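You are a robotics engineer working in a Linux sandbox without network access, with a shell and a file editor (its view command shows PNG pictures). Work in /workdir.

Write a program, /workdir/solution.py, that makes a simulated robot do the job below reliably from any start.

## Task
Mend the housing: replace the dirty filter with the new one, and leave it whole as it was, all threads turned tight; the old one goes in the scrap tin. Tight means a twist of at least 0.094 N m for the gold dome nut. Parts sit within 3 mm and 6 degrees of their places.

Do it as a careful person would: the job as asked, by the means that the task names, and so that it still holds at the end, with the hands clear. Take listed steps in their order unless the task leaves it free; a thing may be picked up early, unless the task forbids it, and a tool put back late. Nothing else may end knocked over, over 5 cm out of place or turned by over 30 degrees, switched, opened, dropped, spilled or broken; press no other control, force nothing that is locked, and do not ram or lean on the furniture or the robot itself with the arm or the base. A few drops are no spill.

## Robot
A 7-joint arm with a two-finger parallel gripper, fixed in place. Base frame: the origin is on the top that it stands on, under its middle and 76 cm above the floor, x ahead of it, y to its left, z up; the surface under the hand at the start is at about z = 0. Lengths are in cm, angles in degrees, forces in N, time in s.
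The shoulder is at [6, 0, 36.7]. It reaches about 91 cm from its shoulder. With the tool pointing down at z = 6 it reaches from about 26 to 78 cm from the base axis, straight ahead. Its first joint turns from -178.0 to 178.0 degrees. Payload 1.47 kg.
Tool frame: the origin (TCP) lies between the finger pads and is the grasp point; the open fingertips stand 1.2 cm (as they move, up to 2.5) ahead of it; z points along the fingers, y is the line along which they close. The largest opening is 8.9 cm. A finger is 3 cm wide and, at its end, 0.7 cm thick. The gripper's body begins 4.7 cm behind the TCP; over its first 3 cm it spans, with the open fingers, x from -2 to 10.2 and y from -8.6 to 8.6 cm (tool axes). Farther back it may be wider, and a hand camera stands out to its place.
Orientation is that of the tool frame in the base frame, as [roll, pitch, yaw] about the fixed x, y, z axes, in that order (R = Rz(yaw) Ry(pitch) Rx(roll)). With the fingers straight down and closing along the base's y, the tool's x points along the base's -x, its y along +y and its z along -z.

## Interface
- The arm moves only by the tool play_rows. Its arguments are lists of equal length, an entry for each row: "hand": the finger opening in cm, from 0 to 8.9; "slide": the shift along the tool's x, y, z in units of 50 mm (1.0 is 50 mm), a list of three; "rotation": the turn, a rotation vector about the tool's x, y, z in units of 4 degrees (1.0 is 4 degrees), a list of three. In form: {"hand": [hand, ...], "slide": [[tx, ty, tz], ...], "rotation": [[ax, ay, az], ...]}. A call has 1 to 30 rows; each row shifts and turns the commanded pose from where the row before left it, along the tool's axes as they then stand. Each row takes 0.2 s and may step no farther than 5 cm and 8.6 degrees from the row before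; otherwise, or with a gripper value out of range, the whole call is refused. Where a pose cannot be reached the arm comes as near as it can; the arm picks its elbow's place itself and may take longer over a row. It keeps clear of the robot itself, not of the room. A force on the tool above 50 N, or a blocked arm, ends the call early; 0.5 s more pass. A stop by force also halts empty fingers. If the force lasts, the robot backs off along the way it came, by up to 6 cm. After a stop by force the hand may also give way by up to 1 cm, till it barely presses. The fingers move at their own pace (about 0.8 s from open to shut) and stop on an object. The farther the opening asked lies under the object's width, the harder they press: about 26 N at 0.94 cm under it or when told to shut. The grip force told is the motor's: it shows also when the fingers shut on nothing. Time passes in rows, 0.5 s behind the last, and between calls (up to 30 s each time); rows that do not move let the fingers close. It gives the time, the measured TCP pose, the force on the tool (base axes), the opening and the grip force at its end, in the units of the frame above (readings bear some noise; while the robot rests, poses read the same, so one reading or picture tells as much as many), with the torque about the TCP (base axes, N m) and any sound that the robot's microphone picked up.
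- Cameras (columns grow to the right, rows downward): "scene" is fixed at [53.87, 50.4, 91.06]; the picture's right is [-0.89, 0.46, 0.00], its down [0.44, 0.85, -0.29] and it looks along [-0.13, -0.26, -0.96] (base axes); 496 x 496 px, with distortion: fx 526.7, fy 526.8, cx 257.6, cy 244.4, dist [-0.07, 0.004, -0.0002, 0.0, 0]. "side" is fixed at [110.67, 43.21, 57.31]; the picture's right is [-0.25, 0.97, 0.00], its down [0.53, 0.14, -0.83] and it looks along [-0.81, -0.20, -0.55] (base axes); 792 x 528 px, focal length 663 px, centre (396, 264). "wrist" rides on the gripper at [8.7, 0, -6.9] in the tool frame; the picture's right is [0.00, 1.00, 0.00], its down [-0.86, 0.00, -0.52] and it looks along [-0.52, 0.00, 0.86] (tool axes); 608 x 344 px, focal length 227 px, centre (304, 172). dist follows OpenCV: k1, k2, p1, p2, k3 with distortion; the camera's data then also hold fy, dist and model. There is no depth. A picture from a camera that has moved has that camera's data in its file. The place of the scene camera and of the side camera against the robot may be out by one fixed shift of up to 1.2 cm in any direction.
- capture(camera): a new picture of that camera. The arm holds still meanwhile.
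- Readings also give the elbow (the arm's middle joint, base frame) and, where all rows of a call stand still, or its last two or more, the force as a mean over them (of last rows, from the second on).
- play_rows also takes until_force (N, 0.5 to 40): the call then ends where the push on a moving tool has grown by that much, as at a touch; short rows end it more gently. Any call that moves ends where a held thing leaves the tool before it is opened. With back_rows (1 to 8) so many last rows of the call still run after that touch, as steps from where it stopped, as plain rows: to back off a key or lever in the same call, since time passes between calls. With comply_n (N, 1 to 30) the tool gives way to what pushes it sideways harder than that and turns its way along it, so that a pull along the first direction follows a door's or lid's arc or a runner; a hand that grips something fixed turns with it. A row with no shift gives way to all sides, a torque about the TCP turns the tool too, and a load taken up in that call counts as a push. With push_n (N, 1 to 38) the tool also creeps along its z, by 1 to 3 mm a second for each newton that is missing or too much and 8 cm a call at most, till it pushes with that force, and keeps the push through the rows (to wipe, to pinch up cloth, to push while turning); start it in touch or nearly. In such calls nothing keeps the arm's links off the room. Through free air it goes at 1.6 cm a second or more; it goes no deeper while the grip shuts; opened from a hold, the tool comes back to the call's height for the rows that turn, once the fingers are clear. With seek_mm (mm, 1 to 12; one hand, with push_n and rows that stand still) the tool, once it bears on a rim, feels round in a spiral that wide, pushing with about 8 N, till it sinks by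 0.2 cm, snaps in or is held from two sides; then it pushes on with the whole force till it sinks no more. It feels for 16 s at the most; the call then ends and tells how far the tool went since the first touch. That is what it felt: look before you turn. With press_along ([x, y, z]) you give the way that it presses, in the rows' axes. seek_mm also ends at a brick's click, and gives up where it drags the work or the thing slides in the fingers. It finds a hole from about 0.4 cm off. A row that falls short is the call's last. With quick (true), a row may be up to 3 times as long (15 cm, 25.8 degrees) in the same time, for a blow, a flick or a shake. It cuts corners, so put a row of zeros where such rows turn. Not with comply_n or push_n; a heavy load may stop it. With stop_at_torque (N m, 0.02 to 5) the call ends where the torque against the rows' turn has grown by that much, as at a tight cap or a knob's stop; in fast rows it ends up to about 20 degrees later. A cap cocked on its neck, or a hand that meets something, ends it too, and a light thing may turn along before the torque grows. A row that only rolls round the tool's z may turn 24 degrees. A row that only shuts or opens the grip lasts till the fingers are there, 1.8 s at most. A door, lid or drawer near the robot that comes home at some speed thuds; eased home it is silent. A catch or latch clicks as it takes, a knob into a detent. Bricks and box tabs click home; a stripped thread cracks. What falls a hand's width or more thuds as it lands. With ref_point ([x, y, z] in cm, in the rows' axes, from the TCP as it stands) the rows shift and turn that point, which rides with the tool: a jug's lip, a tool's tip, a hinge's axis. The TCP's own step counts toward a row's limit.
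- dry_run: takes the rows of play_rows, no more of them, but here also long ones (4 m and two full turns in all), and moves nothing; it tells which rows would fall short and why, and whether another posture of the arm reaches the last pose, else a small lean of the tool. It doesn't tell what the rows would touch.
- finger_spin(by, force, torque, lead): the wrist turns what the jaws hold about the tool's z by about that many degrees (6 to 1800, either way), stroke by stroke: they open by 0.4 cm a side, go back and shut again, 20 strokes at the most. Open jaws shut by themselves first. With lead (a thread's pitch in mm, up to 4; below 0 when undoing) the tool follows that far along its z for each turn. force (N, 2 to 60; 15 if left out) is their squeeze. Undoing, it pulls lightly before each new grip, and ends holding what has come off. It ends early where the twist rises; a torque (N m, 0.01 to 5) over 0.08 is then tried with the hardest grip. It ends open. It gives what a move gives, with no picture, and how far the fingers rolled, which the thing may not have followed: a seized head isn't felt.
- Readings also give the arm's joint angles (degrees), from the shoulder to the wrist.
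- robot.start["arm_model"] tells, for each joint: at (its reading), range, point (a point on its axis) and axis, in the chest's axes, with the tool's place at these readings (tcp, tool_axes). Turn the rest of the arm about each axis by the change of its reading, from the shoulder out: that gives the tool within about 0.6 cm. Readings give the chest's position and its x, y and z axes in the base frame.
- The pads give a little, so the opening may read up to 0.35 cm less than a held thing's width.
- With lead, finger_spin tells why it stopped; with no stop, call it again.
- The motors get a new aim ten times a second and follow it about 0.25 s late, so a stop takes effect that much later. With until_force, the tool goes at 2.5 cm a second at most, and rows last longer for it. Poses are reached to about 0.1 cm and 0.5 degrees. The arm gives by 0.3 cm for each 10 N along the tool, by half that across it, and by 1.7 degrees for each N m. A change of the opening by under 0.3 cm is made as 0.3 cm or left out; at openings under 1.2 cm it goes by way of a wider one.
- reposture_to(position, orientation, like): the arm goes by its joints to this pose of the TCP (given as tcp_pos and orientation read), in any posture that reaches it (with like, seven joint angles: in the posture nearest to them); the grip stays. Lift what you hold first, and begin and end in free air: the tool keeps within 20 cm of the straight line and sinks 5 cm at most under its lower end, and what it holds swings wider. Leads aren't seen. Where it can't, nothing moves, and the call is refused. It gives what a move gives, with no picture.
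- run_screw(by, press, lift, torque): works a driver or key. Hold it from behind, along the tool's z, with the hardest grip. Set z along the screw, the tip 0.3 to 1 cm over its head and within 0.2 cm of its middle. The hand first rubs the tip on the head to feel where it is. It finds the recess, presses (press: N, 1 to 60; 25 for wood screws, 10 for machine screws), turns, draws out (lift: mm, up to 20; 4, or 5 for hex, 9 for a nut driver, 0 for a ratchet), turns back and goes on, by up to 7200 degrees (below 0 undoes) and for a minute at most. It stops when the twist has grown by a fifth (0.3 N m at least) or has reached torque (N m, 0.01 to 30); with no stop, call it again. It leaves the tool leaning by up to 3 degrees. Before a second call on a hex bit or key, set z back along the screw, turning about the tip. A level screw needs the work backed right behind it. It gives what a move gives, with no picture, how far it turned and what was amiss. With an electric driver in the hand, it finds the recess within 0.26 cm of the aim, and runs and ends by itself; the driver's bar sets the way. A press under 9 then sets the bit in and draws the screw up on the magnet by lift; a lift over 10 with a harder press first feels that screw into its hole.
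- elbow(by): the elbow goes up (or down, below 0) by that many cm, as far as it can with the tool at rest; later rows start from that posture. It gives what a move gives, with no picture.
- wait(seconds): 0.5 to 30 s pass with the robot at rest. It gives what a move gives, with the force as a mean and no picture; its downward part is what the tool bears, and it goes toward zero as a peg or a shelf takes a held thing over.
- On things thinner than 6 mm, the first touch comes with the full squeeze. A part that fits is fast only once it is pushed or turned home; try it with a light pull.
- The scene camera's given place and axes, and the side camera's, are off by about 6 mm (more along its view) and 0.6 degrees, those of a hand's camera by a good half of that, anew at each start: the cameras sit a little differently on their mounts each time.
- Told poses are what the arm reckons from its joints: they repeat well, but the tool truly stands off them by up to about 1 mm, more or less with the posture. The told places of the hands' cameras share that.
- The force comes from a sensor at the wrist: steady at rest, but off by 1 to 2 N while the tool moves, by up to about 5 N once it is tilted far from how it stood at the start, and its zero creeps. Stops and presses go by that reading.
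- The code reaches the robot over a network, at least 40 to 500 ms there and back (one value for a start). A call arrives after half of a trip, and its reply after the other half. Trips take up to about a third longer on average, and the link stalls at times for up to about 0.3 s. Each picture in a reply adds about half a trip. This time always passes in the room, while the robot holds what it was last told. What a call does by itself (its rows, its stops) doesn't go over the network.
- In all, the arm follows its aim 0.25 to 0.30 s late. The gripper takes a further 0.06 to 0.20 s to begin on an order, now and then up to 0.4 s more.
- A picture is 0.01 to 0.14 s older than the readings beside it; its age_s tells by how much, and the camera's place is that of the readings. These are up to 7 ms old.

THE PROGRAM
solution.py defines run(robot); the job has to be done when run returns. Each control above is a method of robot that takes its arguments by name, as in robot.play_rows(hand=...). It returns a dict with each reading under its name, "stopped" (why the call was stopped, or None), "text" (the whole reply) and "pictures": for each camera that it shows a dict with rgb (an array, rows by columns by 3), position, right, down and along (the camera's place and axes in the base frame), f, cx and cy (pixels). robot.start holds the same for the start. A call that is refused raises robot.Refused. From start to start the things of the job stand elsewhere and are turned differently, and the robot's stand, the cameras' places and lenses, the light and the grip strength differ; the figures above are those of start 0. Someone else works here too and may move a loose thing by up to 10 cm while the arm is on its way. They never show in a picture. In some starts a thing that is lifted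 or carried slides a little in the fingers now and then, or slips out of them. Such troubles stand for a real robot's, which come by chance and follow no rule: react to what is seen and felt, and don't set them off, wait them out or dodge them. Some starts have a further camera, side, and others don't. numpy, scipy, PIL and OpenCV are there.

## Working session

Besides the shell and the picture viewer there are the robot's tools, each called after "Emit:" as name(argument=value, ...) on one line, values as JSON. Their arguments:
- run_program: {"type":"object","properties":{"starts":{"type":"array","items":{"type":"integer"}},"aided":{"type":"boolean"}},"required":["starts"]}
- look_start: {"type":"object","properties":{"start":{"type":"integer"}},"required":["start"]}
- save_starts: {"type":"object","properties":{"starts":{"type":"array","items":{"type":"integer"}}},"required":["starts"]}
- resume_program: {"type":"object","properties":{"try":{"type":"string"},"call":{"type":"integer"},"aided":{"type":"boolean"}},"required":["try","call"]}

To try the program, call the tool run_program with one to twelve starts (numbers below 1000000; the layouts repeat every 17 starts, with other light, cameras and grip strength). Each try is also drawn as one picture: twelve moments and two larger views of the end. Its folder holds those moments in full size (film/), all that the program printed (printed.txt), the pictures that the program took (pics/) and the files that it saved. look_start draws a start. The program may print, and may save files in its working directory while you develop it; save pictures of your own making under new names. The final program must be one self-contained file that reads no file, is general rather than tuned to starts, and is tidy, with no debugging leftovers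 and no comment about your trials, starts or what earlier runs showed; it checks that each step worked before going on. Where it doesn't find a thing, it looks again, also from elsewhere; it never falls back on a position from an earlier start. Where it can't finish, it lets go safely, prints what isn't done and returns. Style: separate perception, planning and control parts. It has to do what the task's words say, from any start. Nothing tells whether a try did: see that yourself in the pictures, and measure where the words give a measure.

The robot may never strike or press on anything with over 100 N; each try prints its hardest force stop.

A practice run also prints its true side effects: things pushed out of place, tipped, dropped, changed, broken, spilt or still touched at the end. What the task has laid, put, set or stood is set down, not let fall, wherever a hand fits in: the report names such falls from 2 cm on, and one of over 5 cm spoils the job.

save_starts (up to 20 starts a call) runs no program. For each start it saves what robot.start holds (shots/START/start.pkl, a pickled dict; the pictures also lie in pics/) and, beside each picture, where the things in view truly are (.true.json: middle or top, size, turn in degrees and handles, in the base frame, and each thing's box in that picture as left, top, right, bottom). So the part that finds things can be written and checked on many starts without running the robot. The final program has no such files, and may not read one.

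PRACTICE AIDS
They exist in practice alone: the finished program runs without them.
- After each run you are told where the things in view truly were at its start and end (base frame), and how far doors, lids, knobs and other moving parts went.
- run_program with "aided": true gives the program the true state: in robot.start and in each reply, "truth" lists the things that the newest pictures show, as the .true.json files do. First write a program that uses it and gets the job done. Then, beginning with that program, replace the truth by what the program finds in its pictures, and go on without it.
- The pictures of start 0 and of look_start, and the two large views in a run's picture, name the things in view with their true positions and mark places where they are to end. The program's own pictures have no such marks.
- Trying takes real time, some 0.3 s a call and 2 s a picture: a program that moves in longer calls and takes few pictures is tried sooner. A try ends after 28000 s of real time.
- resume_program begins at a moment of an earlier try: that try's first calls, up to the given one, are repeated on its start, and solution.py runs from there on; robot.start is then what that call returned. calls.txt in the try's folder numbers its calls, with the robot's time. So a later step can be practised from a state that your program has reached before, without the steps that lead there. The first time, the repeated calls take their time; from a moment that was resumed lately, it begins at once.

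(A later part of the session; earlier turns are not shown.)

```bash
cd /workdir && ls && wc -l src/* && cat dev/mk.sh && cat src/0_head*
```

```text
__pycache__
dev
pics
runs
shots
solution.py
src
start0
v
  182 src/0_head.py
  394 src/1_see.py
  430 src/2_plan.py
  201 src/3_arm.py
  628 src/4_job.py
 1835 total
cd /workdir
if [ "$1" = final ]; then cat src/*.py > solution.py
elif [ "$1" = inj ]; then cat src/*.py dev/wrap.py dev/inj.py > solution.py; echo "P_DROP, P_LAY = $2, $3" >> solution.py
elif [ "$1" = drill ]; then cat src/*.py dev/wrap.py dev/drill.py > solution.py; echo "MODE, CYCLES, RADII = '$2', $3, ($4, $5)" >> solution.py
else cat src/*.py dev/wrap.py > solution.py; fi
python3 -m py_compile solution.py && wc -l solution.py
"""Replace the oil filter of an engine side cover.

The file has four parts: the shapes of things, perception, planning and control.
Lengths are in cm, angles in degrees, forces in N and torques in N m.
"""
from contextlib import suppress
from dataclasses import dataclass, field, replace
from functools import cache
from heapq import heappop, heappush
from itertools import chain, islice, product

import cv2
import numpy as np
from scipy.optimize import least_squares
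from scipy.sparse.csgraph import dijkstra
from scipy.spatial.transform import Rotation


# ======================================================================================
# Geometry and the shapes of things
# ======================================================================================

UP = np.array([0.0, 0.0, 1.0])


def turn(axes, degrees):
    return Rotation.from_euler(axes, degrees, degrees=True).as_matrix()


def wrap(angle, period=360.0):
    return (angle + period / 2) % period - period / 2


def azimuth(vector):
    return float(np.degrees(np.arctan2(vector[1], vector[0])))


def at_height(point, z):
    return np.array([point[0], point[1], z], float)


def apart(a, b):
    """Distance seen from above."""
    return np.linalg.norm(np.asarray(a)[..., :2] - np.asarray(b)[..., :2], axis=-1)


def ring(radius, z, count=32, x=0.0, phase=0.0):
    angles = np.radians(phase) + np.arange(count) * 2 * np.pi / count
    return np.c_[x + radius * np.cos(angles), radius * np.sin(angles), np.full(count, z)]


def level_grid(centre, half, step):
    """A square of points on a level plane; rows run along y and columns along x."""
    count = int(round(half / step))
    x, y = np.meshgrid(*[np.arange(-count, count + 1) * step] * 2)
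    return centre + np.stack([x, y, 0 * x], -1)


def hand_axes(heading, pitch=0.0):
    """The tool pointing down, its camera toward `heading` and raised by `pitch`."""
    return turn("z", heading) @ np.diag([1.0, -1.0, -1.0]) @ turn("y", pitch)


def heading_of(R):
    return azimuth(R[:, 1]) + 90


@dataclass
class Pose:
    p: np.ndarray
    R: np.ndarray = field(default_factory=lambda: np.eye(3))

    def __call__(self, points):
        return np.asarray(points, float) @ self.R.T + self.p

    def __matmul__(self, other):
        return Pose(self(other.p), self.R @ other.R)

    def inverse(self):
        return Pose(-self.R.T @ self.p, self.R.T)

    def shifted(self, vector):
        return Pose(self.p + vector, self.R)

    @property
    def yaw(self):
        return azimuth(self.R[:, 0])

    @property
    def tilt(self):
        return float(np.degrees(np.arccos(np.clip(self.R[2, 2], -1, 1))))


@dataclass
class Slab:
    """A level rectangle: the pose of its middle and half of its sides."""
    pose: Pose
    half: np.ndarray

    def inset(self, points):
        """How far points lie inside it, seen from above."""
        return np.min(self.half - np.abs(self.pose.inverse()(points)[..., :2]), -1)


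@dataclass
class Shape:
    """A part, with its origin in its middle and its z along its axis. It is gripped along y."""
    name: str
    solids: list          # the corner points of each convex piece
    circles: list         # (x, z, radius) of the round edges on its ends
    footprint: list       # (x, radius) of discs that cover it from above
    pinches: list         # (point, direction, width) of all ways to get it between the fingers
    colour: str
    height: float
    width: float          # between the fingers
    opening: float        # of the fingers that go round it
    hang: float           # of its middle under the TCP when it is held upright
    period: float         # the turn after which it can be gripped the same way; 0 if round
    held_support: float   # the least edge support with which it shows between the fingers

    @property
    def corners(self):
        return np.vstack(self.solids)


def crosswise(width, points, spins=range(0, 180, 15)):
    return [(np.array(point, float), turn("z", spin)[:, 1], width) for point in points for spin in spins]


def endwise(height):
    return [(np.zeros(3), UP, height)]


# The cover's frame has its origin on the bore's axis, level with the tops of the seven
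# bolt bosses, and its x toward the big dome.
BOSSES = np.array([(-1.2, 4.83, 0), (-1.2, -4.83, 0), (5.79, 6.21, 0), (5.79, -6.21, 0),
                   (14.0, 5.52, 0), (14.0, -5.52, 0), (16.8, 0, 0)])
BOSS_HOLE, BOSS_RADIUS = 0.33, 0.65
STUDS = (-3.6, 3.6)
THREAD_PITCH = 0.125
NUT_TRAVEL = 0.7           # from its seat to the tip of the stud

# Heights in the cover's frame.
BENCH_Z, BOARD_Z, MAT_Z, PLATE_Z = -2.72, -1.52, -1.32, 0.1
TIN_FLOOR_Z, TIN_RIM_Z = -1.12, 1.48
BORE_FLOOR_Z, CAP_SEAT_Z, NUT_SEAT_Z, CAP_TOP_Z, STUD_TOP_Z = 0.28, 3.08, 4.68, 4.73, 5.58

# The cover as upright cylinders: (x, y, top, radius).
COVER_BULK = np.array(
    [(x, 0, STUD_TOP_Z, 0.45) for x in STUDS] + [(x, 0, CAP_SEAT_Z, 0.9) for x in STUDS]
    + [(0, 0, CAP_SEAT_Z, 2.6), (10.6, 0, 1.8, 5.3), (10.6, 0, 2.8, 4.2)]
    + [(x, 0, PLATE_Z, 4.65 + 0.17 * x) for x in np.linspace(-0.4, 10.3, 6)]
    + [(*boss, BOSS_RADIUS) for boss in BOSSES])
DOME_TINT = np.array([1.05, 1.0, 0.96])
MAT_MIDDLE, MAT_HALF = np.array([5.7, 0, MAT_Z]), np.array([11.4, 7.5])
BOARD_HALF = np.array([25.5, 11.5])

NUT = Shape(
    "nut",
    solids=[np.vstack([ring(0.73, -0.8, 6, phase=30), ring(0.73, 0.05, 6, phase=30)]
                      + [ring(0.61 * np.cos(a), 0.18 + 0.61 * np.sin(a), 16)
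                         for a in np.radians([0, 22, 44, 66, 85])])],
    circles=[], footprint=[(0, 0.8)], pinches=crosswise(1.3, [(0, 0, -0.35)]) + endwise(1.6),
    colour="gold", height=1.6, width=1.3, opening=2.8, hang=1.95, period=60, held_support=0.28)
CAP = Shape(
    "cap",
    solids=[np.vstack([ring(2.58, -0.8, 48), ring(2.58, 0.58, 48), ring(2.44, 0.85, 48)])]
    + [np.vstack([ring(0.89, -0.8, 24, x), ring(0.89, 0.79, 24, x)]) for x in STUDS],
    circles=[(x, z, radius) for x in STUDS for z in (-0.8, 0.79) for radius in (0.445, 0.89)],
    footprint=[(0, 2.6)] + [(x, 0.9) for x in STUDS],
    pinches=(crosswise(5.2, [(0, 0, 0)], (0, 22, -22, 45, -45)) + endwise(1.65)
             + [pinch for x in STUDS for pinch in crosswise(1.78, [(x, 0, 0)], (0, 20, -20))]),
    colour="grey", height=1.6, width=5.2, opening=7.0, hang=1.65, period=180, held_support=0.2)
CAP_RECESS = 1.87          # the radius of the hollow in its underside
NEW_FILTER = Shape(
    "new filter",
    solids=[np.vstack([ring(1.85, -2.0, 48), ring(1.85, 2.0, 48)])],
    circles=[(0, z, radius) for z in (-2.0, 2.0) for radius in (0.84, 1.85)], footprint=[(0, 1.9)],
    pinches=crosswise(3.8, [(0, 0, z) for z in (-1.2, 0, 1.2)]) + endwise(4.0),
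    colour="gold", height=4.0, width=3.8, opening=5.5, hang=3.4, period=0, held_support=0.35)
OLD_FILTER = replace(NEW_FILTER, name="dirty filter", colour="dark")
```

```bash
cd /workdir && cat src/2_plan*
```

```text
# ======================================================================================
# Planning
# ======================================================================================

SHOULDER = np.array([6.0, 0.0, 36.7])
WRIST_BACK, WRIST_ASIDE = 24.7, 7.6      # the wrist joint stands behind and beside the TCP
UPPER_ARM, FOREARM, FOREARM_KINK = 29.8, 35.1, 12.75
ARM_LENGTH = 62.5          # from the shoulder to the wrist joint, with the elbow still bent
ARM_FOLDED = 23.0          # the least distance between the two, seen from above
HALF_STROKE = 120          # of the last joint, either side of its middle
STEEPEST, LOWEST = 65, -18     # pitches at which the hand clears a level top
CAP_LOWEST = -48           # the same while it holds the cap on end
DRAG = 2.6                 # how far a part is dragged out of a corner

# The hand behind the fingers as boxes in the tool frame: (least x, most x, half width, most z, least z).
HAND_BOXES = [(-2.2, 10.5, 8.6, -4.7, -8.0), (-5.0, 12.0, 8.6, -8.0, -12.0), (-5.5, 5.5, 5.5, -12.0, -30.0)]
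HAND_CAMERA = np.array([8.7, 0.0, -6.9])


class Trouble(Exception):
    """A step did not work and cannot be put right."""


@dataclass(eq=False)
class Part:
    """A loose thing of the job. Off the housing, `pose` is where it was last seen or put."""
    shape: Shape
    seat: Pose             # its place on the housing, in the cover's frame
    mounted: bool = True
    pose: Pose = None
    rise: float = 0.0      # of a nut on its stud, over its seat
    twist: float = 0.0     # that a nut has been tightened with
    tried: list = field(default_factory=list)      # (its place, the tool's pose) of failed holds


@dataclass
class Hold:
    """A way to get hold of a part; only the usual one is exact enough for fitting it."""
    tool: Pose
    shape: Shape           # with the width and opening of this hold
    awkwardness: float = 0.0
    drag: np.ndarray = None        # if it is not gripped, but dragged this far under a fingertip

    @property
    def usual(self):
        return self.awkwardness == 0


def new_part(shape, foot, x=0.0, mounted=True):
    return Part(shape, Pose(np.array([x, 0, foot + shape.height / 2])), mounted)


@dataclass
class Workplace:
    """What is known of the bench."""
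    parts: list
    cover: Pose = None
    board: Slab = None
    mat: Slab = None
    tin: Slab = None
    leaflet: Pose = None

    def level(self, z):
        return self.cover.p[2] + z

    def seat(self, part):
        return self.cover @ part.seat

    def pose_of(self, part):
        return self.seat(part).shifted(part.rise * UP) if part.mounted else part.pose

    def cylinders(self, leave_out):
        """The cover and the parts as upright cylinders (middle of the top, radius)."""
        things = list(zip(self.cover(COVER_BULK[:, :3]), COVER_BULK[:, 3]))
        for part in self.parts:
            pose = self.pose_of(part)
            if part is not leave_out and pose is not None:
                top = pose(part.shape.corners)[:, 2].max()
                things += [(at_height(pose([x, 0, 0]), top), radius * (1.5 if 20 < pose.tilt < 160 else 1))
                           for x, radius in part.shape.footprint]
        return things

    def ground(self, points, margin=0.0, leave_out=None):
        """The height of the tallest thing within `margin` of each point."""
        behind = margin - self.leaflet.inverse()(points)[..., 1]
        in_tin = self.tin.inset(points)
        layers = [(behind > 0, self.level(BENCH_Z) + behind / 0.59),      # the leaflet leans back
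                  (apart(points, np.zeros(2)) < 19 + margin, 12.0),       # the robot's stand
                  (self.board.inset(points) > -margin, self.level(BOARD_Z)),
                  (self.mat.inset(points) > -margin, self.level(MAT_Z)),
                  (in_tin > 0, self.level(TIN_FLOOR_Z)),
                  (np.abs(in_tin - 0.2) < margin + 0.2, self.level(TIN_RIM_Z))]
        layers += [(apart(points, top) < radius + margin, top[2])
                   for top, radius in self.cylinders(leave_out)]
        height = self.level(BENCH_Z)
        for covered, top in layers:
            height = np.where(covered, np.maximum(height, top), height)
        return height


def bearing(point):
    """The heading at which the last joint stands in its middle."""
    return azimuth(point - SHOULDER)


def wound_heading(tool):
    """The tool's heading, within half a turn of that."""
    return bearing(tool.p) + wrap(heading_of(tool.R) - bearing(tool.p))


def outward(point):
    return turn("z", bearing(point))[:, 0]


def overreach(tool):
    """How much farther out the tool is than the arm reaches at ease; below 0 if it is too near."""
    wrist = tool([0, 0, -WRIST_BACK])
    span = np.sqrt(max(0.0, ARM_LENGTH ** 2 - (wrist[2] - SHOULDER[2]) ** 2))
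    distance = apart(wrist, SHOULDER)
    return distance - np.clip(distance, ARM_FOLDED, max(ARM_FOLDED, span + WRIST_ASIDE))


def wrist_twist(tool):
    """About how far the last joint stands from its middle; a leaning hand turns it a long way."""
    aside = -outward(tool.p)
    for _ in range(3):
        wrist = tool([0, 0, -WRIST_BACK]) + WRIST_ASIDE * aside
        span = np.linalg.norm(wrist - SHOULDER)
        bend = np.arccos(np.clip((FOREARM ** 2 + span ** 2 - UPPER_ARM ** 2) / (2 * FOREARM * span), -1, 1))
        slant = max(0.1, np.arccos((SHOULDER - wrist)[2] / span) - bend - np.radians(FOREARM_KINK))
        x, y, _ = (np.cos(slant) * UP - np.sin(slant) * outward(wrist)) @ tool.R
        aside = tool.R @ [x, y, 0] / np.hypot(x, y)
    return abs(azimuth([-x, y]))


def within_reach(tool):
    """The tool's pose, shifted toward the robot or away from it till it is within reach."""
    return tool.shifted(-overreach(tool) * outward(tool.p))


def leaned(tool, pivot):
    """The tool's pose, tilted about a point till it is within reach."""
    angle = np.clip(overreach(tool) / WRIST_BACK, -0.45, 0.45)
    R = Rotation.from_rotvec(angle * np.cross(outward(tool.p), UP)).as_matrix()
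    return Pose(pivot + R @ (tool.p - pivot), R @ tool.R)


def poses_along(start, heading, points, R, step, swing_step):
    """Poses from `start`, wound to `heading`, along a line of points, turning evenly to R."""
    line = np.vstack([start.p, points])
    run = np.r_[0, np.cumsum(np.linalg.norm(np.diff(line, axis=0), axis=1) + 1e-9)]
    headings = np.array([heading, wound_heading(Pose(line[-1], R))])
    leans = np.array([Rotation.from_matrix(hand_axes(h).T @ axes).as_rotvec(degrees=True)
                      for h, axes in zip(headings, (start.R, R))])
    swing = abs(headings[1] - headings[0]) + np.linalg.norm(leans[1] - leans[0])
    count = int(np.ceil(max(run[-1] / step, swing / swing_step)))
    poses = []
    for share in np.arange(1, count + 1) / count:
        mix = np.array([1 - share, share])
        lean = Rotation.from_rotvec(mix @ leans, degrees=True).as_matrix()
        poses.append(Pose(np.array([np.interp(share * run[-1], run, column) for column in line.T]),
                          hand_axes(mix @ headings) @ lean))
    return poses


def cheapest_first(candidates, further_cost):
    """From (first cost, candidate) pairs, yield the candidates in the order of their whole cost."""
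    heap = []
    for index, (least, candidate) in enumerate(sorted(candidates, key=lambda entry: entry[0])):
        while heap and heap[0][0] <= least:
            yield heappop(heap)[2]
        if (cost := least + further_cost(candidate)) < np.inf:
            heappush(heap, (cost, index, candidate))
    while heap:
        yield heappop(heap)[2]


# ---- The hand among the things

def finger_tip(opening):
    """How far the fingertips stand ahead of the TCP; they swing forward as they close."""
    return np.sqrt(5.5 ** 2 - (opening / 2 - 0.9) ** 2) - 3


def finger_points(opening):
    """Points on the tips and backs of the wedge-shaped fingers, in the tool frame."""
    section = [(0, 0)] + [(0.7 + 0.41 * back, back) for back in (0, 1, 2, 3.5, 5, 6.5)]
    return np.array([(x, side * (opening / 2 + thickness), finger_tip(opening) - back)
                     for x in np.linspace(-1.5, 1.5, 5) for side in (-1, 1) for thickness, back in section])


@cache
def hand_points(*openings):
    """Points all over the hand, with the fingers at each of the openings."""
    points = [finger_points(opening) for opening in openings]
    for x0, x1, half, front, back in HAND_BOXES:
        axes = [np.linspace(a, b, int(abs(b - a) / step) + 2)
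                for a, b, step in ((x0, x1, 1.4), (-half, half, 1.4), (front, back, 6))]
        points.append(np.stack(np.meshgrid(*axes), -1).reshape(-1, 3))
    return np.vstack(points)


def hand_cost(place, tool, shape, part):
    """Low where the hand, open or shut on `shape`, is clear of other things and the arm is at ease."""
    points = tool(hand_points(shape.opening, shape.width))
    heights = place.ground(points, np.array([[0.2], [0.5], [1.5]]), part)
    overlaps = np.maximum(np.max(heights - points[:, 2], axis=1) + 0.1, 0)
    twisted = wrist_twist(tool)
    cramped = max(0.0, ARM_FOLDED + 5 - apart(tool([0, 0, -WRIST_BACK]), SHOULDER))
    return (overlaps @ [60, 15, 4] + np.interp(twisted, [0, HALF_STROKE, 160, 180], [0, 2.4, 22, 80])
            + 1.5 * cramped + 8 * abs(overreach(tool)))


def turning_height(place, part, held, tool):
    """How high the TCP has to be for the hand to turn, with the part, between this pose and level."""
    points = np.vstack([hand_points(part.shape.width), held(part.shape.corners)])
    lean = Rotation.from_matrix(tool.R.T @ hand_axes(heading_of(tool.R))).as_rotvec()
    if np.linalg.norm(lean) < 0.1:
        return tool.p[2]
    offsets = np.vstack([points @ (tool.R @ Rotation.from_rotvec(share * lean).as_matrix()).T
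                         for share in np.linspace(0, 1, 5)])
    return np.max(place.ground(tool.p + offsets, 0.6, part) - offsets[:, 2]) + 0.5


# ---- Taking and putting down

def usual_holds(shape, pose):
    """From above, for an upright part; the first has the camera toward the part's x."""
    spins = np.arange(0, 360, shape.period or 15) if pose.tilt < 10 else []
    return [Hold(Pose(pose([0, 0, shape.hang]), pose.R @ hand_axes(spin)), shape) for spin in spins]


def makeshift_holds(shape, pose):
    """Any way to pinch a part that has fallen over, leans on something or stands in a corner."""
    holds, corners = [], pose(shape.corners)
    for (point, direction, width), side in product(shape.pinches, (1, -1)):
        closing = side * pose.R @ direction
        roll = np.degrees(np.arcsin(np.clip(closing[2], -1, 1)))
        if abs(roll) > 48:
            continue
        gripped = replace(shape, width=width, opening=width + (1.0 if shape is NUT else 1.3))
        upright = hand_axes(azimuth(closing) + 90) @ turn("x", -roll)
        for pitch, aside, depth in product((0, 15, LOWEST, 30, 45, STEEPEST), (0, 0.9, -0.9), (0.7, 0.5, 0.25)):
            R = upright @ turn("y", pitch)
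            tool = Pose(pose(point) + R @ [aside, 0, depth - finger_tip(width)], R)
            x, y, z = tool.inverse()(corners).T
            if np.any((np.abs(x) < 1.6) & (z < finger_tip(width)) & (np.abs(y) > width / 2 + 0.2)):
                continue        # a finger would meet another piece of the part
            righted = plan_release(shape, tool.inverse() @ pose)[1] or shape.colour == "dark"
            holds.append(Hold(tool, gripped, 25 + 0.1 * abs(pitch) + 0.2 * abs(roll) + 3 * abs(aside)
                              + 25 * (0.7 - depth) ** 2 + (0 if righted else 20)))
    return holds


def dragging_holds(place, part):
    """Ways to put one fingertip on a part that lies in a tight corner, and drag it out."""
    holds, pose, heights = [], part.pose, part.pose(part.shape.corners)[:, 2]
    wide = replace(part.shape, width=7.0, opening=7.0)

    def crowding(point):
        return np.sum(place.ground(point, np.array([1.2, 2.0, 3.0]), part).clip(heights.min()))

    for heading in range(0, 360, 15):
        way = turn("z", heading)[:, 0]
        blocked = place.ground(pose.p + np.outer([1, 1.5, 2, DRAG], way), 0.6, part) > heights.min() + 0.4
        if blocked.any() or crowding(pose.p + DRAG * way) > crowding(pose.p) - 2:
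            continue
        for side, finger, lean, behind, aside in product((1, -1), (1, -1), (0, 12), (0.9, 0.5, 0.1), (0, 0.7, -0.7)):
            R = hand_axes(heading + 90 * side) @ turn("x", side * lean)
            tip = at_height(pose.p - behind * way, heights.max() - 0.2)
            tool = Pose(tip - R @ [aside, finger * (wide.width / 2 + 0.35), finger_tip(wide.width)], R)
            holds.append(Hold(tool, wide, 90 - 15 * behind + 4 * abs(aside), DRAG * way))
    return holds


def leaflet_holds(place, part):
    """Ways to ease the leaflet back with shut fingers, if the part has fallen between it and the board."""
    board, shut = place.board, replace(part.shape, width=0.0, opening=0.0)
    x, y, _ = board.pose.inverse()(part.pose.p)
    edge = board.pose([x, -board.half[1], 0])
    if y > -board.half[1] or place.leaflet.inverse()(edge)[1] > 4.5:
        return []
    R = hand_axes(board.pose.yaw + 90)
    tips = [edge + board.pose.R @ [side * (part.shape.footprint[-1][0] + 4.5), -2.1, 0] for side in (1, -1)]
    return [Hold(Pose(at_height(tip, place.ground(tip, 1.5, part) + finger_tip(0) + 0.4), R), shut, 40,
                 -DRAG * board.pose.R[:, 1]) for tip in tips]


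def plan_holds(place, part):
    """Holds, the best first: least awkward, clear of other things, and unlike those that failed."""
    pose = place.pose_of(part)
    holds = usual_holds(part.shape, pose)
    if part.mounted:
        return iter(holds)
    failures = [tool for point, tool in part.tried if apart(point, pose.p) < 0.6]

    def cost(hold):
        tool = hold.tool
        total = hand_cost(place, tool, hold.shape, part) + 40 * sum(
            np.linalg.norm(tool.p - other.p) < 1.5 and np.trace(tool.R.T @ other.R) > 2.8 for other in failures)
        if hold.drag is not None:       # shut fingers are meant to meet the leaflet
            return total + (hold.shape.width and hand_cost(place, tool.shifted(hold.drag), hold.shape, part))
        if hold.usual:      # it begins with a close look
            sight = np.linspace(pose.p, tool(HAND_CAMERA - 4 * UP), 30)
            total += 20 * np.any(place.ground(sight, 0.3, part) > sight[:, 2])
        return total + 20 * len(failures)

    holds += makeshift_holds(part.shape, pose) + leaflet_holds(place, part)
    if part.shape is NUT:
        holds += dragging_holds(place, part)
    return cheapest_first([(hold.awkwardness, hold) for hold in holds], cost)


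def plan_release(shape, held):
    """The hand's pitch for letting a held part go, and whether it then settles upright.

    Where the hand cannot stand it up straight, it is enough to bring it past its balance.
    """
    x, y, z = held.R[:, 2]
    if abs(y) > 0.75:       # it is held by its ends
        return 0.0, False
    upright = np.degrees(np.arctan2(x, -z))
    if shape.period == 0:   # a filter's ends are alike
        upright = wrap(upright - 25, 180) + 25
    balance = 68 if shape is CAP else 33
    lowest = np.clip(upright + balance, CAP_LOWEST, LOWEST) if shape is CAP else LOWEST
    pitch = np.clip(upright, lowest, np.clip(upright - 28, 30, STEEPEST))
    if abs(upright - pitch) < balance + 1:
        return pitch, True
    return np.clip(wrap(upright, 180 if shape is CAP else 90), LOWEST, STEEPEST), False


def next_tools(shape, pose):
    """About where the tool has to be to take a resting part again, and if need be stand it up."""
    if holds := usual_holds(shape, pose):
        return [hold.tool for hold in holds[::1 if shape.period else 6]]
    if shape is CAP:
        return [Pose(pose.p + 2 * UP, hand_axes(pose.yaw + flip, STEEPEST)) for flip in (0, 180)]
    flips = (0,) if shape is NUT else (0, 180)
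    return [Pose(pose.p + 2.1 * UP, hand_axes(azimuth(pose.R[:, 2]) + flip)) for flip in flips]


def plan_parking(place, part, gripped, held, source, reserved=()):
    """The tool's poses for setting a held part down on the bare board near `source`, the best first."""
    shape, board = part.shape, place.board
    pitch = plan_release(shape, held)[0]
    tops, radii = map(np.array, zip(*place.cylinders(part), *reserved))
    spots = board.pose(level_grid(np.zeros(3), 26, 1.3).reshape(-1, 3))
    lowest = np.min(np.vstack([held(shape.corners), finger_points(gripped.width)]) @ hand_axes(0, pitch)[2])

    def cost(tool):
        pose = resting(shape, tool @ held, board.pose.p[2])
        for x, radius in shape.footprint:
            point = pose([x, 0, 0])
            if min(board.inset(point) - 0.6, -place.mat.inset(point), -place.tin.inset(point) - 1,
                   np.min(apart(point, tops) - radii) - 1.2) < radius + 0.5:
                return np.inf
        total = hand_cost(place, tool, gripped, part)
        if gripped is not shape:
            total += min(hand_cost(place, later, shape, part) for later in next_tools(shape, pose))
        return total

    axes = [hand_axes(board.pose.yaw + heading, pitch) for heading in range(0, 360, 30)]
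    return cheapest_first([(apart(spot, source), Pose(spot - at_height(R @ held.p, lowest), R))
                           for spot in spots[board.inset(spots) > 3.2] for R in axes], cost)


# ---- Carrying

def plan_route(place, part, held, start, end):
    """TCP points that carry a part from over `start` to over `end`, as low as things allow.

    A part that slips out of the fingers comes to least harm from low over a level top, so the
    route goes round tall things, and rather on the leaflet's side than along the bench's edge.
    """
    shape, step = part.shape, 0.25
    corners = held(shape.corners)
    discs = [(apart(corners, np.zeros(2)).max(), corners[:, 2].max())]
    discs += [(np.hypot(1.5, shape.width / 2 + thickness), finger_tip(shape.width) - back)
              for thickness, back in ((0.8, 0), (2.2, 2), (3.6, 4))]
    grid = place.cover(level_grid(np.array([4.0, 0, 0]), 42, step))
    needed = np.max([place.ground(grid, radius + 0.6, part) + depth + 0.7 for radius, depth in discs], axis=0)
    needed = np.maximum(needed, place.level(STUD_TOP_Z + 1.3) - 4.7)
    fall = needed - corners[:, 2].max() - place.level(BOARD_Z)
    edgeward = np.clip(place.board.pose.inverse()(grid)[..., 1] / 5 + 1.2, 0.6, 2.5)
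    risk = 1 + edgeward * np.maximum(fall - 1.5, 0) + 3 * np.clip(1.5 - place.board.inset(grid), 0, 3)

    def look_up(table, points):
        cells = (place.cover.inverse()(points)[..., :2] - [4, 0]) / step + len(table) // 2
        cells = np.clip(np.rint(cells).astype(int), 0, len(table) - 1)
        return table[cells[..., 1], cells[..., 0]]

    nodes = place.cover(level_grid(np.zeros(3), 36, 3.0).reshape(-1, 3))
    nodes = np.vstack([start, end, nodes[place.board.inset(nodes) > 0]])
    lengths = apart(nodes[:, None], nodes[None])
    first, second = np.nonzero((lengths < 13) | (np.arange(len(nodes)) < 2)[:, None])
    shares = np.linspace(0.02, 0.98, 25)[None, :, None]
    samples = nodes[first, None] * (1 - shares) + nodes[second, None] * shares
    costs = np.zeros_like(lengths)
    costs[first, second] = lengths[first, second] * look_up(risk, samples).mean(1) + 1.0
    toward_end = dijkstra(costs, directed=False, indices=1, return_predecessors=True)[1]

    points, node = [nodes[0]], 0
    while node != 1:
        onward = toward_end[node]
        points += list(np.linspace(nodes[node], nodes[onward], int(lengths[node, onward] / 0.4) + 2)[1:])
        node = onward
    points = np.array(points)
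    run = np.r_[0, np.cumsum(apart(points[1:], points[:-1]))]
    points[:, 2] = np.max(look_up(needed, points)[None] - 2.5 * np.abs(run[:, None] - run[None]), axis=1)
    return points


def plan_scrapping(place, shape, held):
    """The tool's pose for setting a held part down in the tin."""
    R, spot = hand_axes(place.cover.yaw), at_height(place.tin.pose.p, place.level(TIN_FLOOR_Z))
    spot -= min(overreach(Pose(spot + 6 * UP, R)), 1.5) * outward(spot)
    R = leaned(Pose(spot + 6 * UP, R), spot).R
    lowest = (held(shape.corners) @ R.T)[:, 2].min()
    return Pose(spot - at_height(R @ held.p, lowest), R)


def plan_insertion(shape, held, goal, heading):
    """The tool's pose that brings a part, `held` in the tool frame, upright to `goal`."""
    if shape is CAP:
        heading += wrap(goal.yaw - azimuth(hand_axes(heading) @ held.R[:, 0]), 180)
    R = hand_axes(heading)
    return Pose(goal.p - R @ held.p, R)
```

```bash
cd /workdir && cat src/3_arm* 
```

```text
# ======================================================================================
# Control: the arm
# ======================================================================================

class Lost(Exception):
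    """A part is not in the hand or where it was expected; the step can be begun again."""


class Arm:
    """Moves the tool and keeps track of its commanded pose, `aim`."""

    def __init__(self, robot):
        self.robot = robot
        self.reading = robot.start
        self.opening = min(8.9, robot.start["width"])
        self.load = None            # the shape between the fingers
        self.aim = self.tool

    # ---- Readings

    @property
    def tool(self):
        return Pose(np.array(self.reading["tcp_pos"], float), turn("xyz", self.reading["orientation"]))

    @property
    def width(self):
        return self.reading["width"]

    @property
    def push(self):
        """The upward force on the tool."""
        return self.reading["wrist_force"][2]

    @property
    def heading(self):
        """The hand's heading, counted the way that the last joint is wound."""
        wound = bearing(self.aim.p) - self.reading["joint angles"][6]
        return wound + wrap(heading_of(self.aim.R) - wound)

    @property
    def twist(self):
        """The torque against a clockwise turn."""
        return self.reading["ft_torque"][2]

    def lasting_twist(self):
        """The mean of that torque now and after a short rest."""
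        now = self.twist
        self.reading = self.robot.wait(seconds=0.5)
        return (now + self.twist) / 2

    # ---- Moves

    @staticmethod
    def arguments(rows):
        hand, slide, rotation = (np.array(column, float) for column in zip(*rows))
        return {"hand": hand.tolist(), "slide": (slide / 5).tolist(), "rotation": (rotation / 4).tolist()}

    def rows_through(self, poses):
        steps = [a.inverse() @ b for a, b in zip([self.aim] + poses, poses)]
        return [(self.opening, step.p, Rotation.from_matrix(step.R).as_rotvec(degrees=True)) for step in steps]

    def reaches(self, *stations):
        """Whether the arm could go through these poses in turn; nothing moves."""
        poses, start, heading = [], self.aim, self.heading
        for end in stations:
            poses += poses_along(start, heading, [end.p], end.R, 15, 40)
            start, heading = end, wound_heading(end)
        return "fall short" not in self.robot.dry_run(**self.arguments(self.rows_through(poses)[:30]))["text"]

    def play(self, rows, **stops):
        """Play (opening, slide, rotation) rows; True if they were not played to the end."""
        for first in range(0, len(rows), 30):
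            self.reading = self.robot.play_rows(**self.arguments(rows[first:first + 30]), **stops)
            if self.reading["stopped"] or "out of reach" in self.reading["text"]:
                return True
        return False

    def follow(self, points, R, step=3.0, touch=None, retries=2):
        """Go along a line of points while turning to R; True if `touch` stopped the move."""
        start, end = self.aim, Pose(np.array(points[-1], float), R)
        rows = self.rows_through(poses_along(start, self.heading, points, R, step, 4.0 if self.load else 7.5))
        stopped = self.play(rows, **({"until_force": touch} if touch else {}))
        reason = self.reading["stopped"] or ""
        touched = touch is not None and "force" in reason
        if touched:
            along = (end.p - start.p) / (np.linalg.norm(end.p - start.p) + 1e-9)
            self.aim = Pose(start.p + along * ((self.tool.p - start.p) @ along), R)
        elif stopped or np.linalg.norm(self.tool.p - end.p) > 1.0:
            self.aim = self.tool
            self.check_load()
            if retries == 0 or (reason and "robot's body" not in reason):
                raise Lost(f"the arm fell short ({reason or 'out of reach'})")
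            passed = np.linalg.norm(np.vstack([start.p, points])[:-1] - self.aim.p, axis=1).argmin()
            return self.follow(points[passed:], R, step, touch, retries - 1)
        else:
            self.aim = end
        self.check_load()
        return touched

    def move(self, pose, step=3.0, touch=None):
        return self.follow([pose.p], pose.R, step, touch)

    def move_z(self, z, step=3.0, touch=None):
        return self.move(Pose(at_height(self.aim.p, z), self.aim.R), step, touch)

    def rise(self, z, step=3.0):
        if z > self.aim.p[2] + 0.1:
            self.move(within_reach(Pose(at_height(self.aim.p, z), self.aim.R)), step)

    def travel(self, pose):
        """Go up to the pose's height if need be, across, and down to it."""
        self.rise(pose.p[2])
        self.move(within_reach(Pose(at_height(pose.p, self.aim.p[2]), pose.R)))
        if np.linalg.norm(self.aim.p - pose.p) > 0.1:
            self.move(pose)

    def approach(self, pose, step=1.0, leeway=0.0):
        """Go to a pose close to things; a touch is in order only within `leeway` of it."""
        if self.move(pose, step, touch=5) and np.linalg.norm(self.aim.p - pose.p) >= leeway:
            raise Lost("the hand met something")

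    def settle(self, pose, step=3.0):
        """Go to a pose in free air and correct what the arm misses it by."""
        self.move(pose, step)
        for _ in range(2):
            miss = self.tool.p - pose.p
            turned = np.degrees(Rotation.from_matrix(pose.R.T @ self.tool.R).magnitude())
            if np.linalg.norm(miss) < 0.11 and turned < 0.8:
                return
            self.aim = Pose(self.aim.p + 0.6 * miss, self.tool.R if turned > 0.8 else pose.R)
            self.follow([pose.p + 0.4 * UP, pose.p], pose.R, 0.4)

    def roll(self, angle, step=24.0, about=np.zeros(3), **stops):
        """Turn anticlockwise, seen from above, about a point of the tool; True if it was stopped."""
        count = int(np.ceil(abs(angle) / step - 1e-6))
        if count == 0:
            return False
        slide = about - turn("z", -angle / count) @ about
        stopped = self.play([(self.opening, slide, (0, 0, -angle / count))] * count, **stops)
        R = turn("z", -angle)
        self.aim = self.tool if stopped else self.aim @ Pose(about - R @ about, R)
        self.check_load()
        return stopped

    def feel_in(self):
        """Feel round, pressing lightly, till the held part that bears on a rim sinks in."""
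        self.play([(self.opening, (0, 0, 0), (0, 0, 0))] * 2, push_n=8, seek_mm=3.5)
        self.aim = self.tool
        self.check_load()

    def wipe(self, way):
        """Go sideways, pressing down lightly."""
        self.play([(self.opening, way @ self.aim.R / 12, (0, 0, 0))] * 12, push_n=2.5)
        self.aim = self.tool

    # ---- Fingers

    def set_fingers(self, opening):
        self.opening, self.load = opening, None
        self.play([(opening, (0, 0, 0), (0, 0, 0))] * 2)

    def grip(self, shape):
        """Close the fingers hard on a part."""
        self.set_fingers(max(0.0, shape.width - 1.3))
        if not -0.35 < self.width - shape.width < 0.35:
            raise Lost(f"the fingers did not close on the {shape.name}")
        self.load = shape

    def check_load(self):
        if self.load and (self.width < self.load.width - 0.5 or self.reading["grasp_force"] < 3):
            shape, self.load = self.load, None
            raise Lost(f"the {shape.name} slipped out of the fingers")

    # ---- Posture

    def square_up(self):
        """Bring the arm back into one upright plane if its elbow has strayed from it."""
        angles, aim = self.reading["joint angles"], self.aim
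        middle = bearing(aim.p) - self.heading
        if abs(angles[2]) < 50 and abs(angles[6] - middle) < 20:
            return
        model, chest = self.robot.start["arm_model"], np.array(self.reading["chest position"])

        def misses(angles):
            tool = Pose(np.array(model["tcp"], float), np.array(model["tool_axes"], float).T)
            for axis, point, angle, told in reversed(list(zip(model["axis"], model["point"], angles, model["at"]))):
                R = Rotation.from_rotvec(np.array(axis) * (angle - told), degrees=True).as_matrix()
                tool = Pose(point - R @ point, R) @ tool
            return np.r_[tool.p + chest - aim.p, 0.1 * angles[2],
                         20 * Rotation.from_matrix(tool.R.T @ aim.R).as_rotvec()]

        like = least_squares(misses, [bearing(aim.p), 0, 0, 140, 0, 35, middle]).x
        try:
            self.reading = self.robot.reposture_to(
                position=aim.p.tolist(), like=like.tolist(),
                orientation=Rotation.from_matrix(aim.R).as_euler("xyz", degrees=True).tolist())
        except self.robot.Refused:
            return      # the arm can work on as it stands
        self.aim = self.tool
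```

```bash
cd /workdir && sed -n 1,330p src/4_job*
```

```text
# ======================================================================================
# Control: looking round
# ======================================================================================

OVERVIEW_Z = 36.0
SURE_SUPPORT = 0.33        # edge support at which a part is taken as seen
CLEAR_Z = 11.0             # in the cover's frame: empty fingers pass over everything

# (x, y, z in the cover's frame, heading, pitch) of the views that calibrate the hand camera.
BENCH_VIEW = (-1, 2, 23, 90, 0)
CALIBRATION_VIEWS = [BENCH_VIEW, (4, 2, 12.5, 90, 20), (4, 4, 12.5, 90, -18),
                     (4, 0, 12.5, 0, -18), (2, 0, 10.5, 0, 0), (3, 0, 12.5, -90, 0)]


class Eyes:
    """Takes the hand camera where it is needed and keeps the workplace up to date."""

    def __init__(self, robot, arm, place):
        self.robot, self.arm, self.place = robot, arm, place
        self.mount, self.gains = np.zeros(6), np.ones(3)

    def look(self):
        return View(self.robot.capture(camera="wrist")["pictures"]["wrist"], self.mount, self.gains)

    def station(self, x, y, z, heading, pitch):
        return self.place.cover @ Pose(np.array([x, y, z], float), hand_axes(heading, pitch))

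    def look_at(self, point, heading, height):
        """A view from `height` over `point`, with the point a little ahead of the fingers."""
        tcp = point + turn("z", heading) @ [0.35 * height - 6.3, 0, height]
        tcp[2] = max(tcp[2], self.place.level(CLEAR_Z))
        if self.place.tin:
            tcp[2] = max(tcp[2], self.place.ground(tcp, 13) - 3)
        self.arm.travel(within_reach(Pose(tcp, hand_axes(heading))))
        return self.look()

    def survey(self):
        """Find the cover, calibrate the hand camera on it, and map the bench.

        Returns two views of the whole bench.
        """
        arm, place = self.arm, self.place
        for _ in range(3):
            views = [self.find_cover()]
            for station in CALIBRATION_VIEWS:
                arm.move(self.station(*station))
                views.append(self.look())
            result = calibrate(views, place.cover)
            if result:
                break
        else:
            raise Trouble("the hand camera could not be calibrated")
        self.mount, place.cover = result
        self.gains = colour_gains(views[0], place.cover)
        self.feel_cap_top()
        views = [View(view.picture, self.mount, self.gains) for view in views[:2]]
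        place.board = self.look_for("board", find_board, views)
        place.tin = self.look_for("scrap tin", find_tin, views)
        nearest = place.board.pose @ Pose(np.array([0, -place.board.half[1] - 2, 0]))
        place.leaflet = find_leaflet(views[1], place.board) or nearest
        place.mat = Slab(place.cover @ Pose(MAT_MIDDLE), MAT_HALF)
        return views

    def find_cover(self):
        """Find the cover in the fixed cameras, or else by looking round; returns a view from above."""
        arm, bench = self.arm, np.array([45.0, 0.0, -BENCH_Z])
        shots = self.robot.capture(camera="scene") if self.place.cover else self.robot.start
        hints = [search_cover(View(picture), bench, 50) for picture in shots["pictures"].values()]
        stations = [(pose([6, 2, 0]), pose.yaw + 90)
                    for score, pose in sorted(hints, key=lambda hint: -hint[0]) if score > 0.3]
        stations += [(np.array([45.0, y, 0]), heading) for heading in (0, 90) for y in (0, 25, -25)]
        for point, heading in stations:
            arm.travel(Pose(at_height(point, OVERVIEW_Z), hand_axes(heading)))
            arm.square_up()
            view = self.look()
            score, cover = search_cover(view, at_height(point, bench[2]), 30)
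            if score > 0.5:
                self.place.cover = cover
                if apart(cover([6, 2, 0]), point) < 6:
                    return view
                arm.travel(self.station(6, 2, OVERVIEW_Z - cover.p[2], 90, 0))
                return self.look()
        raise Trouble("the housing is nowhere to be seen")

    def feel_cap_top(self):
        """Touch the cap with shut fingers, which settles all heights."""
        arm, place = self.arm, self.place
        over = self.station(0, 0, CAP_TOP_Z + 5, 90, 0)
        expected = place.level(CAP_TOP_Z) + 2.47
        arm.travel(over)
        arm.set_fingers(0.0)
        arm.move_z(expected + 0.6)
        if not arm.move_z(expected - 0.7, step=0.1, touch=3):
            raise Trouble("the cap is not where the pictures show it")
        error = 0.8 * (arm.tool.p[2] - expected)
        place.cover.p[2] += error
        self.mount[:3] -= error * np.array([0, -0.52, 0.86])      # the tool's z in the camera's axes
        arm.move(over)
        arm.set_fingers(8.9)

    def update_cover(self):
        """Follow the cover, which lies loose, in a new view; returns the view."""
        view = self.look()
        cover = track_cover(view, self.place.cover, 1.0)
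        if cover is None:
            raise Lost("the cover is not where it was")
        self.place.cover = cover
        return view

    def look_for(self, name, finder, views):
        """What the finder makes out in one of the views, or else from other places."""
        cover = self.place.cover
        others = (self.look_at(cover([x, 2, 0]), cover.yaw + heading, 32)
                  for x, heading in ((4, 90), (22, 90), (22, 0), (-12, 90)))
        for view in chain(views, others):
            if found := finder(view, cover):
                return found
        raise Trouble(f"the {name} is not to be seen")

    def check_bench(self):
        """See from above that everything is still where it was, and find what is not."""
        place = self.place
        self.arm.travel(self.station(*BENCH_VIEW))
        self.arm.square_up()
        view = self.look()
        cover = track_cover(view, place.cover, 1.0)
        if cover is None:
            score, cover = search_cover(view, place.cover.p, 25)
            cover = track_cover(view, cover, 0.6) if score > 0.4 else None
        if cover is None:
            raise Trouble("the cover is no longer to be seen")
        place.cover = cover
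        tin = self.look_for("scrap tin", find_tin, [view])
        if apart(tin.pose.p, place.tin.pose.p) > 1.5:
            place.tin = tin
        place.leaflet = find_leaflet(view, place.board) or place.leaflet
        for part in place.parts:
            if not part.mounted and part.pose:
                try:
                    self.see(part.shape, part.pose, view)
                except Lost:
                    self.find(part, part.pose.p)

    def see(self, shape, pose, view):
        """The exact pose of a part that rests about at `pose`."""
        twist = 8 if pose.tilt > 10 else {"nut": 15, "cap": 4}.get(shape.name, 0)
        support, pose = fit_part(shape, [view], pose, (0.3, 0.3, 0), (0, 0, twist))
        if support < (0.2 if shape is CAP and apart(pose.p, self.place.cover.p) < 9 else SURE_SUPPORT):
            raise Lost(f"the {shape.name} is not where it was")
        return pose

    def find(self, part, near):
        """Search for a part, first close to `near`, then all over the bench and from elsewhere."""
        place, yaw = self.place, self.place.cover.yaw
        part.mounted, part.pose = False, None
        self.arm.rise(place.level(CLEAR_Z))
        self.arm.set_fingers(8.9)

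        def close_look(point):
            point = at_height(point, place.cover.p[2])
            views = [self.look_at(point, yaw + heading, 15) for heading in (90, 0)]
            if self.identify(part, views, point, 13):
                return True
            third = self.look_at(point, yaw - 90, 15)
            return any(self.identify(part, [view, third], point, 13) for view in views)

        if close_look(near):
            return
        for x, headings in ((4, (90, 0)), (-14, (45, -45)), (22, (135, 45))):
            centre = place.cover([x, 0, 0])
            views = [self.look_at(centre, yaw + heading, 31) for heading in headings]
            if self.identify(part, views, centre, 32) and (part.mounted or close_look(part.pose.p)):
                return
        raise Trouble(f"the {part.shape.name} is nowhere to be seen")

    def identify(self, part, views, centre, half):
        """Note where the views show the part, and tell whether they do."""
        place, shape, seat = self.place, part.shape, self.place.seat(part)
        part.mounted, part.pose = False, None
        inside = next((p for p in place.parts if p.mounted and p.shape.period == 0), None)
        at_housing = all(view.shows(seat.p, 25) for view in views)
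        in_bore = at_housing and shape.period == 0 and inside is None
        guesses = []
        if in_bore:
            guesses = other_ways(shape, seat.shifted(1.5 * UP), 0)
        elif at_housing and shape is NUT:
            guesses = [seat.shifted(rise * UP) for rise in (0, NUT_TRAVEL)]
        elif at_housing and shape is CAP and inside and not filter_in_bore(inside.shape, views[0], place.seat(inside)):
            guesses = [Pose(seat.p + up * UP, seat.R @ turn("y", lean))
                       for up, lean in ((0, 0), (1.2, 0), (2.4, 0), (1.2, 15), (1.2, -15))]
        least = 0.2 if shape is CAP and guesses else SURE_SUPPORT
        guesses += [guess for view in views for guess in search_part(shape, view, centre, half, place.ground)]
        others = [(place.pose_of(p).p, p.shape.width / 2 + 0.4) for p in place.parts
                  if p.shape.colour == shape.colour and place.pose_of(p) is not None]
        support, pose = locate_part(shape, views, guesses, place.ground,
                                    lambda point: all(apart(point, other) > room for other, room in others))
        seated = pose is not None and abs(pose.R[2, 2]) > 0.95 and apart(pose.p, seat.p) < 0.4
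        if in_bore and (support < 0.42 or (seated and pose.p[2] < seat.p[2] + 0.6)):
            part.mounted = all(filter_in_bore(shape, view, seat) for view in views)
        if support > least and not part.mounted:
            part.pose = pose
            if shape is NUT and seated:
                part.mounted, part.rise = True, float(np.clip(pose.p[2] - seat.p[2], 0, NUT_TRAVEL))
            elif shape is CAP and seated:
                part.mounted = pose.tilt < 5 and pose.p[2] < seat.p[2] + 0.25
        return part.mounted or part.pose is not None

    def see_held(self, shape, held, view):
        """The pose in the tool frame of the part between the fingers, last known as `held`."""
        tool = self.arm.tool
        support, pose = fit_part(shape, [view], tool @ held, (0.2, 0, 0), (0, 0, 4 * (shape is CAP)), tool.R)
        seen = tool.inverse() @ pose
        if support < shape.held_support or abs(seen.p[0] - held.p[0]) > (0.2 if shape is NUT else 0.6):
            raise Lost(f"the {shape.name} has shifted in the fingers")
        return seen


# ======================================================================================
# Control: the job
# ======================================================================================

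TIGHT = 0.094
AMPLE = 0.13               # a twist that leaves room for the sensor's noise
FIRM = 0.17                # the twist at which the turning ends
ATTEMPTS = 14
CARRY_STEP = 0.9           # cm in a row, with a part in the fingers


class Job:
    def __init__(self, robot):
        self.nuts = [new_part(NUT, NUT_SEAT_Z, x) for x in STUDS]
        self.cap = new_part(CAP, CAP_SEAT_Z)
        self.old = new_part(OLD_FILTER, BORE_FLOOR_Z)
        self.new = new_part(NEW_FILTER, BORE_FLOOR_Z, mounted=False)
        self.place = Workplace([*self.nuts, self.cap, self.old, self.new])
        self.arm = Arm(robot)
        self.eyes = Eyes(robot, self.arm, self.place)
        self.held = None           # the pose of the part between the fingers, in the tool frame

    def steps(self):
        first, second = self.nuts
        return [("find the housing, the tin and the new filter", self.survey),
                ("take off the first nut", lambda: self.remove(first)),
                ("take off the second nut", lambda: self.remove(second)),
                ("take off the cap", lambda: self.remove(self.cap)),
                ("put the dirty filter in the tin", self.discard),
                ("put in the new filter", lambda: self.fit(self.new)),
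                ("put on the cap", lambda: self.fit(self.cap)),
                ("screw on the second nut", lambda: self.fasten(second)),
                ("screw on the first nut", lambda: self.fasten(first)),
                ("see that the housing is whole and tight", self.inspect)]

    # ---- The steps, each with what has to hold after it

    def survey(self):
        views, cover = self.eyes.survey(), self.place.cover
        glimpsed = self.eyes.identify(self.new, views, cover([-4, 0, 0]), 30)
        self.eyes.find(self.new, self.new.pose.p if glimpsed and self.new.pose else cover([-13, 0, 0]))

    def remove(self, part):
        self.transfer(part, self.park, lambda: not part.mounted and apart(part.pose.p, self.place.cover.p) > 7.5)

    def discard(self):
        old, place = self.old, self.place
        self.transfer(old, self.scrap, lambda: not old.mounted and place.tin.inset(old.pose.p) > 1.5
                      and old.pose.p[2] < place.level(TIN_FLOOR_Z) + 3)

    def fit(self, part):
        self.transfer(part, self.insert, lambda: part.mounted)

    def fasten(self, nut):
        self.transfer(nut, self.screw_on, lambda: nut.mounted and nut.twist > 0)

    def inspect(self):
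        place, eyes = self.place, self.eyes
        eyes.check_bench()
        self.discard()
        view = eyes.look_at(place.cover.p, place.cover.yaw + 90, 15)
        for nut in self.nuts:
            if apart(eyes.see(NUT, place.seat(nut), view).p, place.seat(nut).p) > 0.4:
                raise Trouble("a nut is not down on the cap")
            if nut.twist < TIGHT:
                raise Trouble(f"the fingers could only give a nut {nut.twist:.3f} N m")

    def transfer(self, part, deliver, done):
        """Take a part and deliver it; if it is lost on the way, find it and begin again."""
        lost = False
        for _ in range(ATTEMPTS):
            try:
                if lost:
                    self.recover(part)
                    lost = False
                if done():
                    return
                self.eyes.check_bench()
                hold = self.choose_hold(part)
                if hold.drag is not None:
                    self.drag_out(part, hold)
                    continue
                self.take(part, hold)
                if hold.usual or part is self.old:
                    deliver(part)
                else:
                    self.rearrange(part)
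            except Lost as reason:
                print(f"Beginning again, as {reason}.")
                lost = True
        if lost or not done():
            raise Trouble(f"the {part.shape.name} is not in its place after {ATTEMPTS} attempts")

    def rearrange(self, part):
        """Set the held part down in the open, upright if possible, and see how it comes to rest."""
        self.park(part)
        self.eyes.find(part, part.pose.p)

    def recover(self, part):
        """End with empty fingers, knowing where the part is."""
        arm, place = self.arm, self.place
        if arm.load and not part.mounted:
            with suppress(Lost):
                self.rearrange(part)
                return
        near = arm.aim.p if place.pose_of(part) is None else place.pose_of(part).p
        part.pose = None
        self.withdraw()
        self.eyes.check_bench()
        if not part.mounted or part.shape is NUT:
            self.eyes.find(part, near)
```

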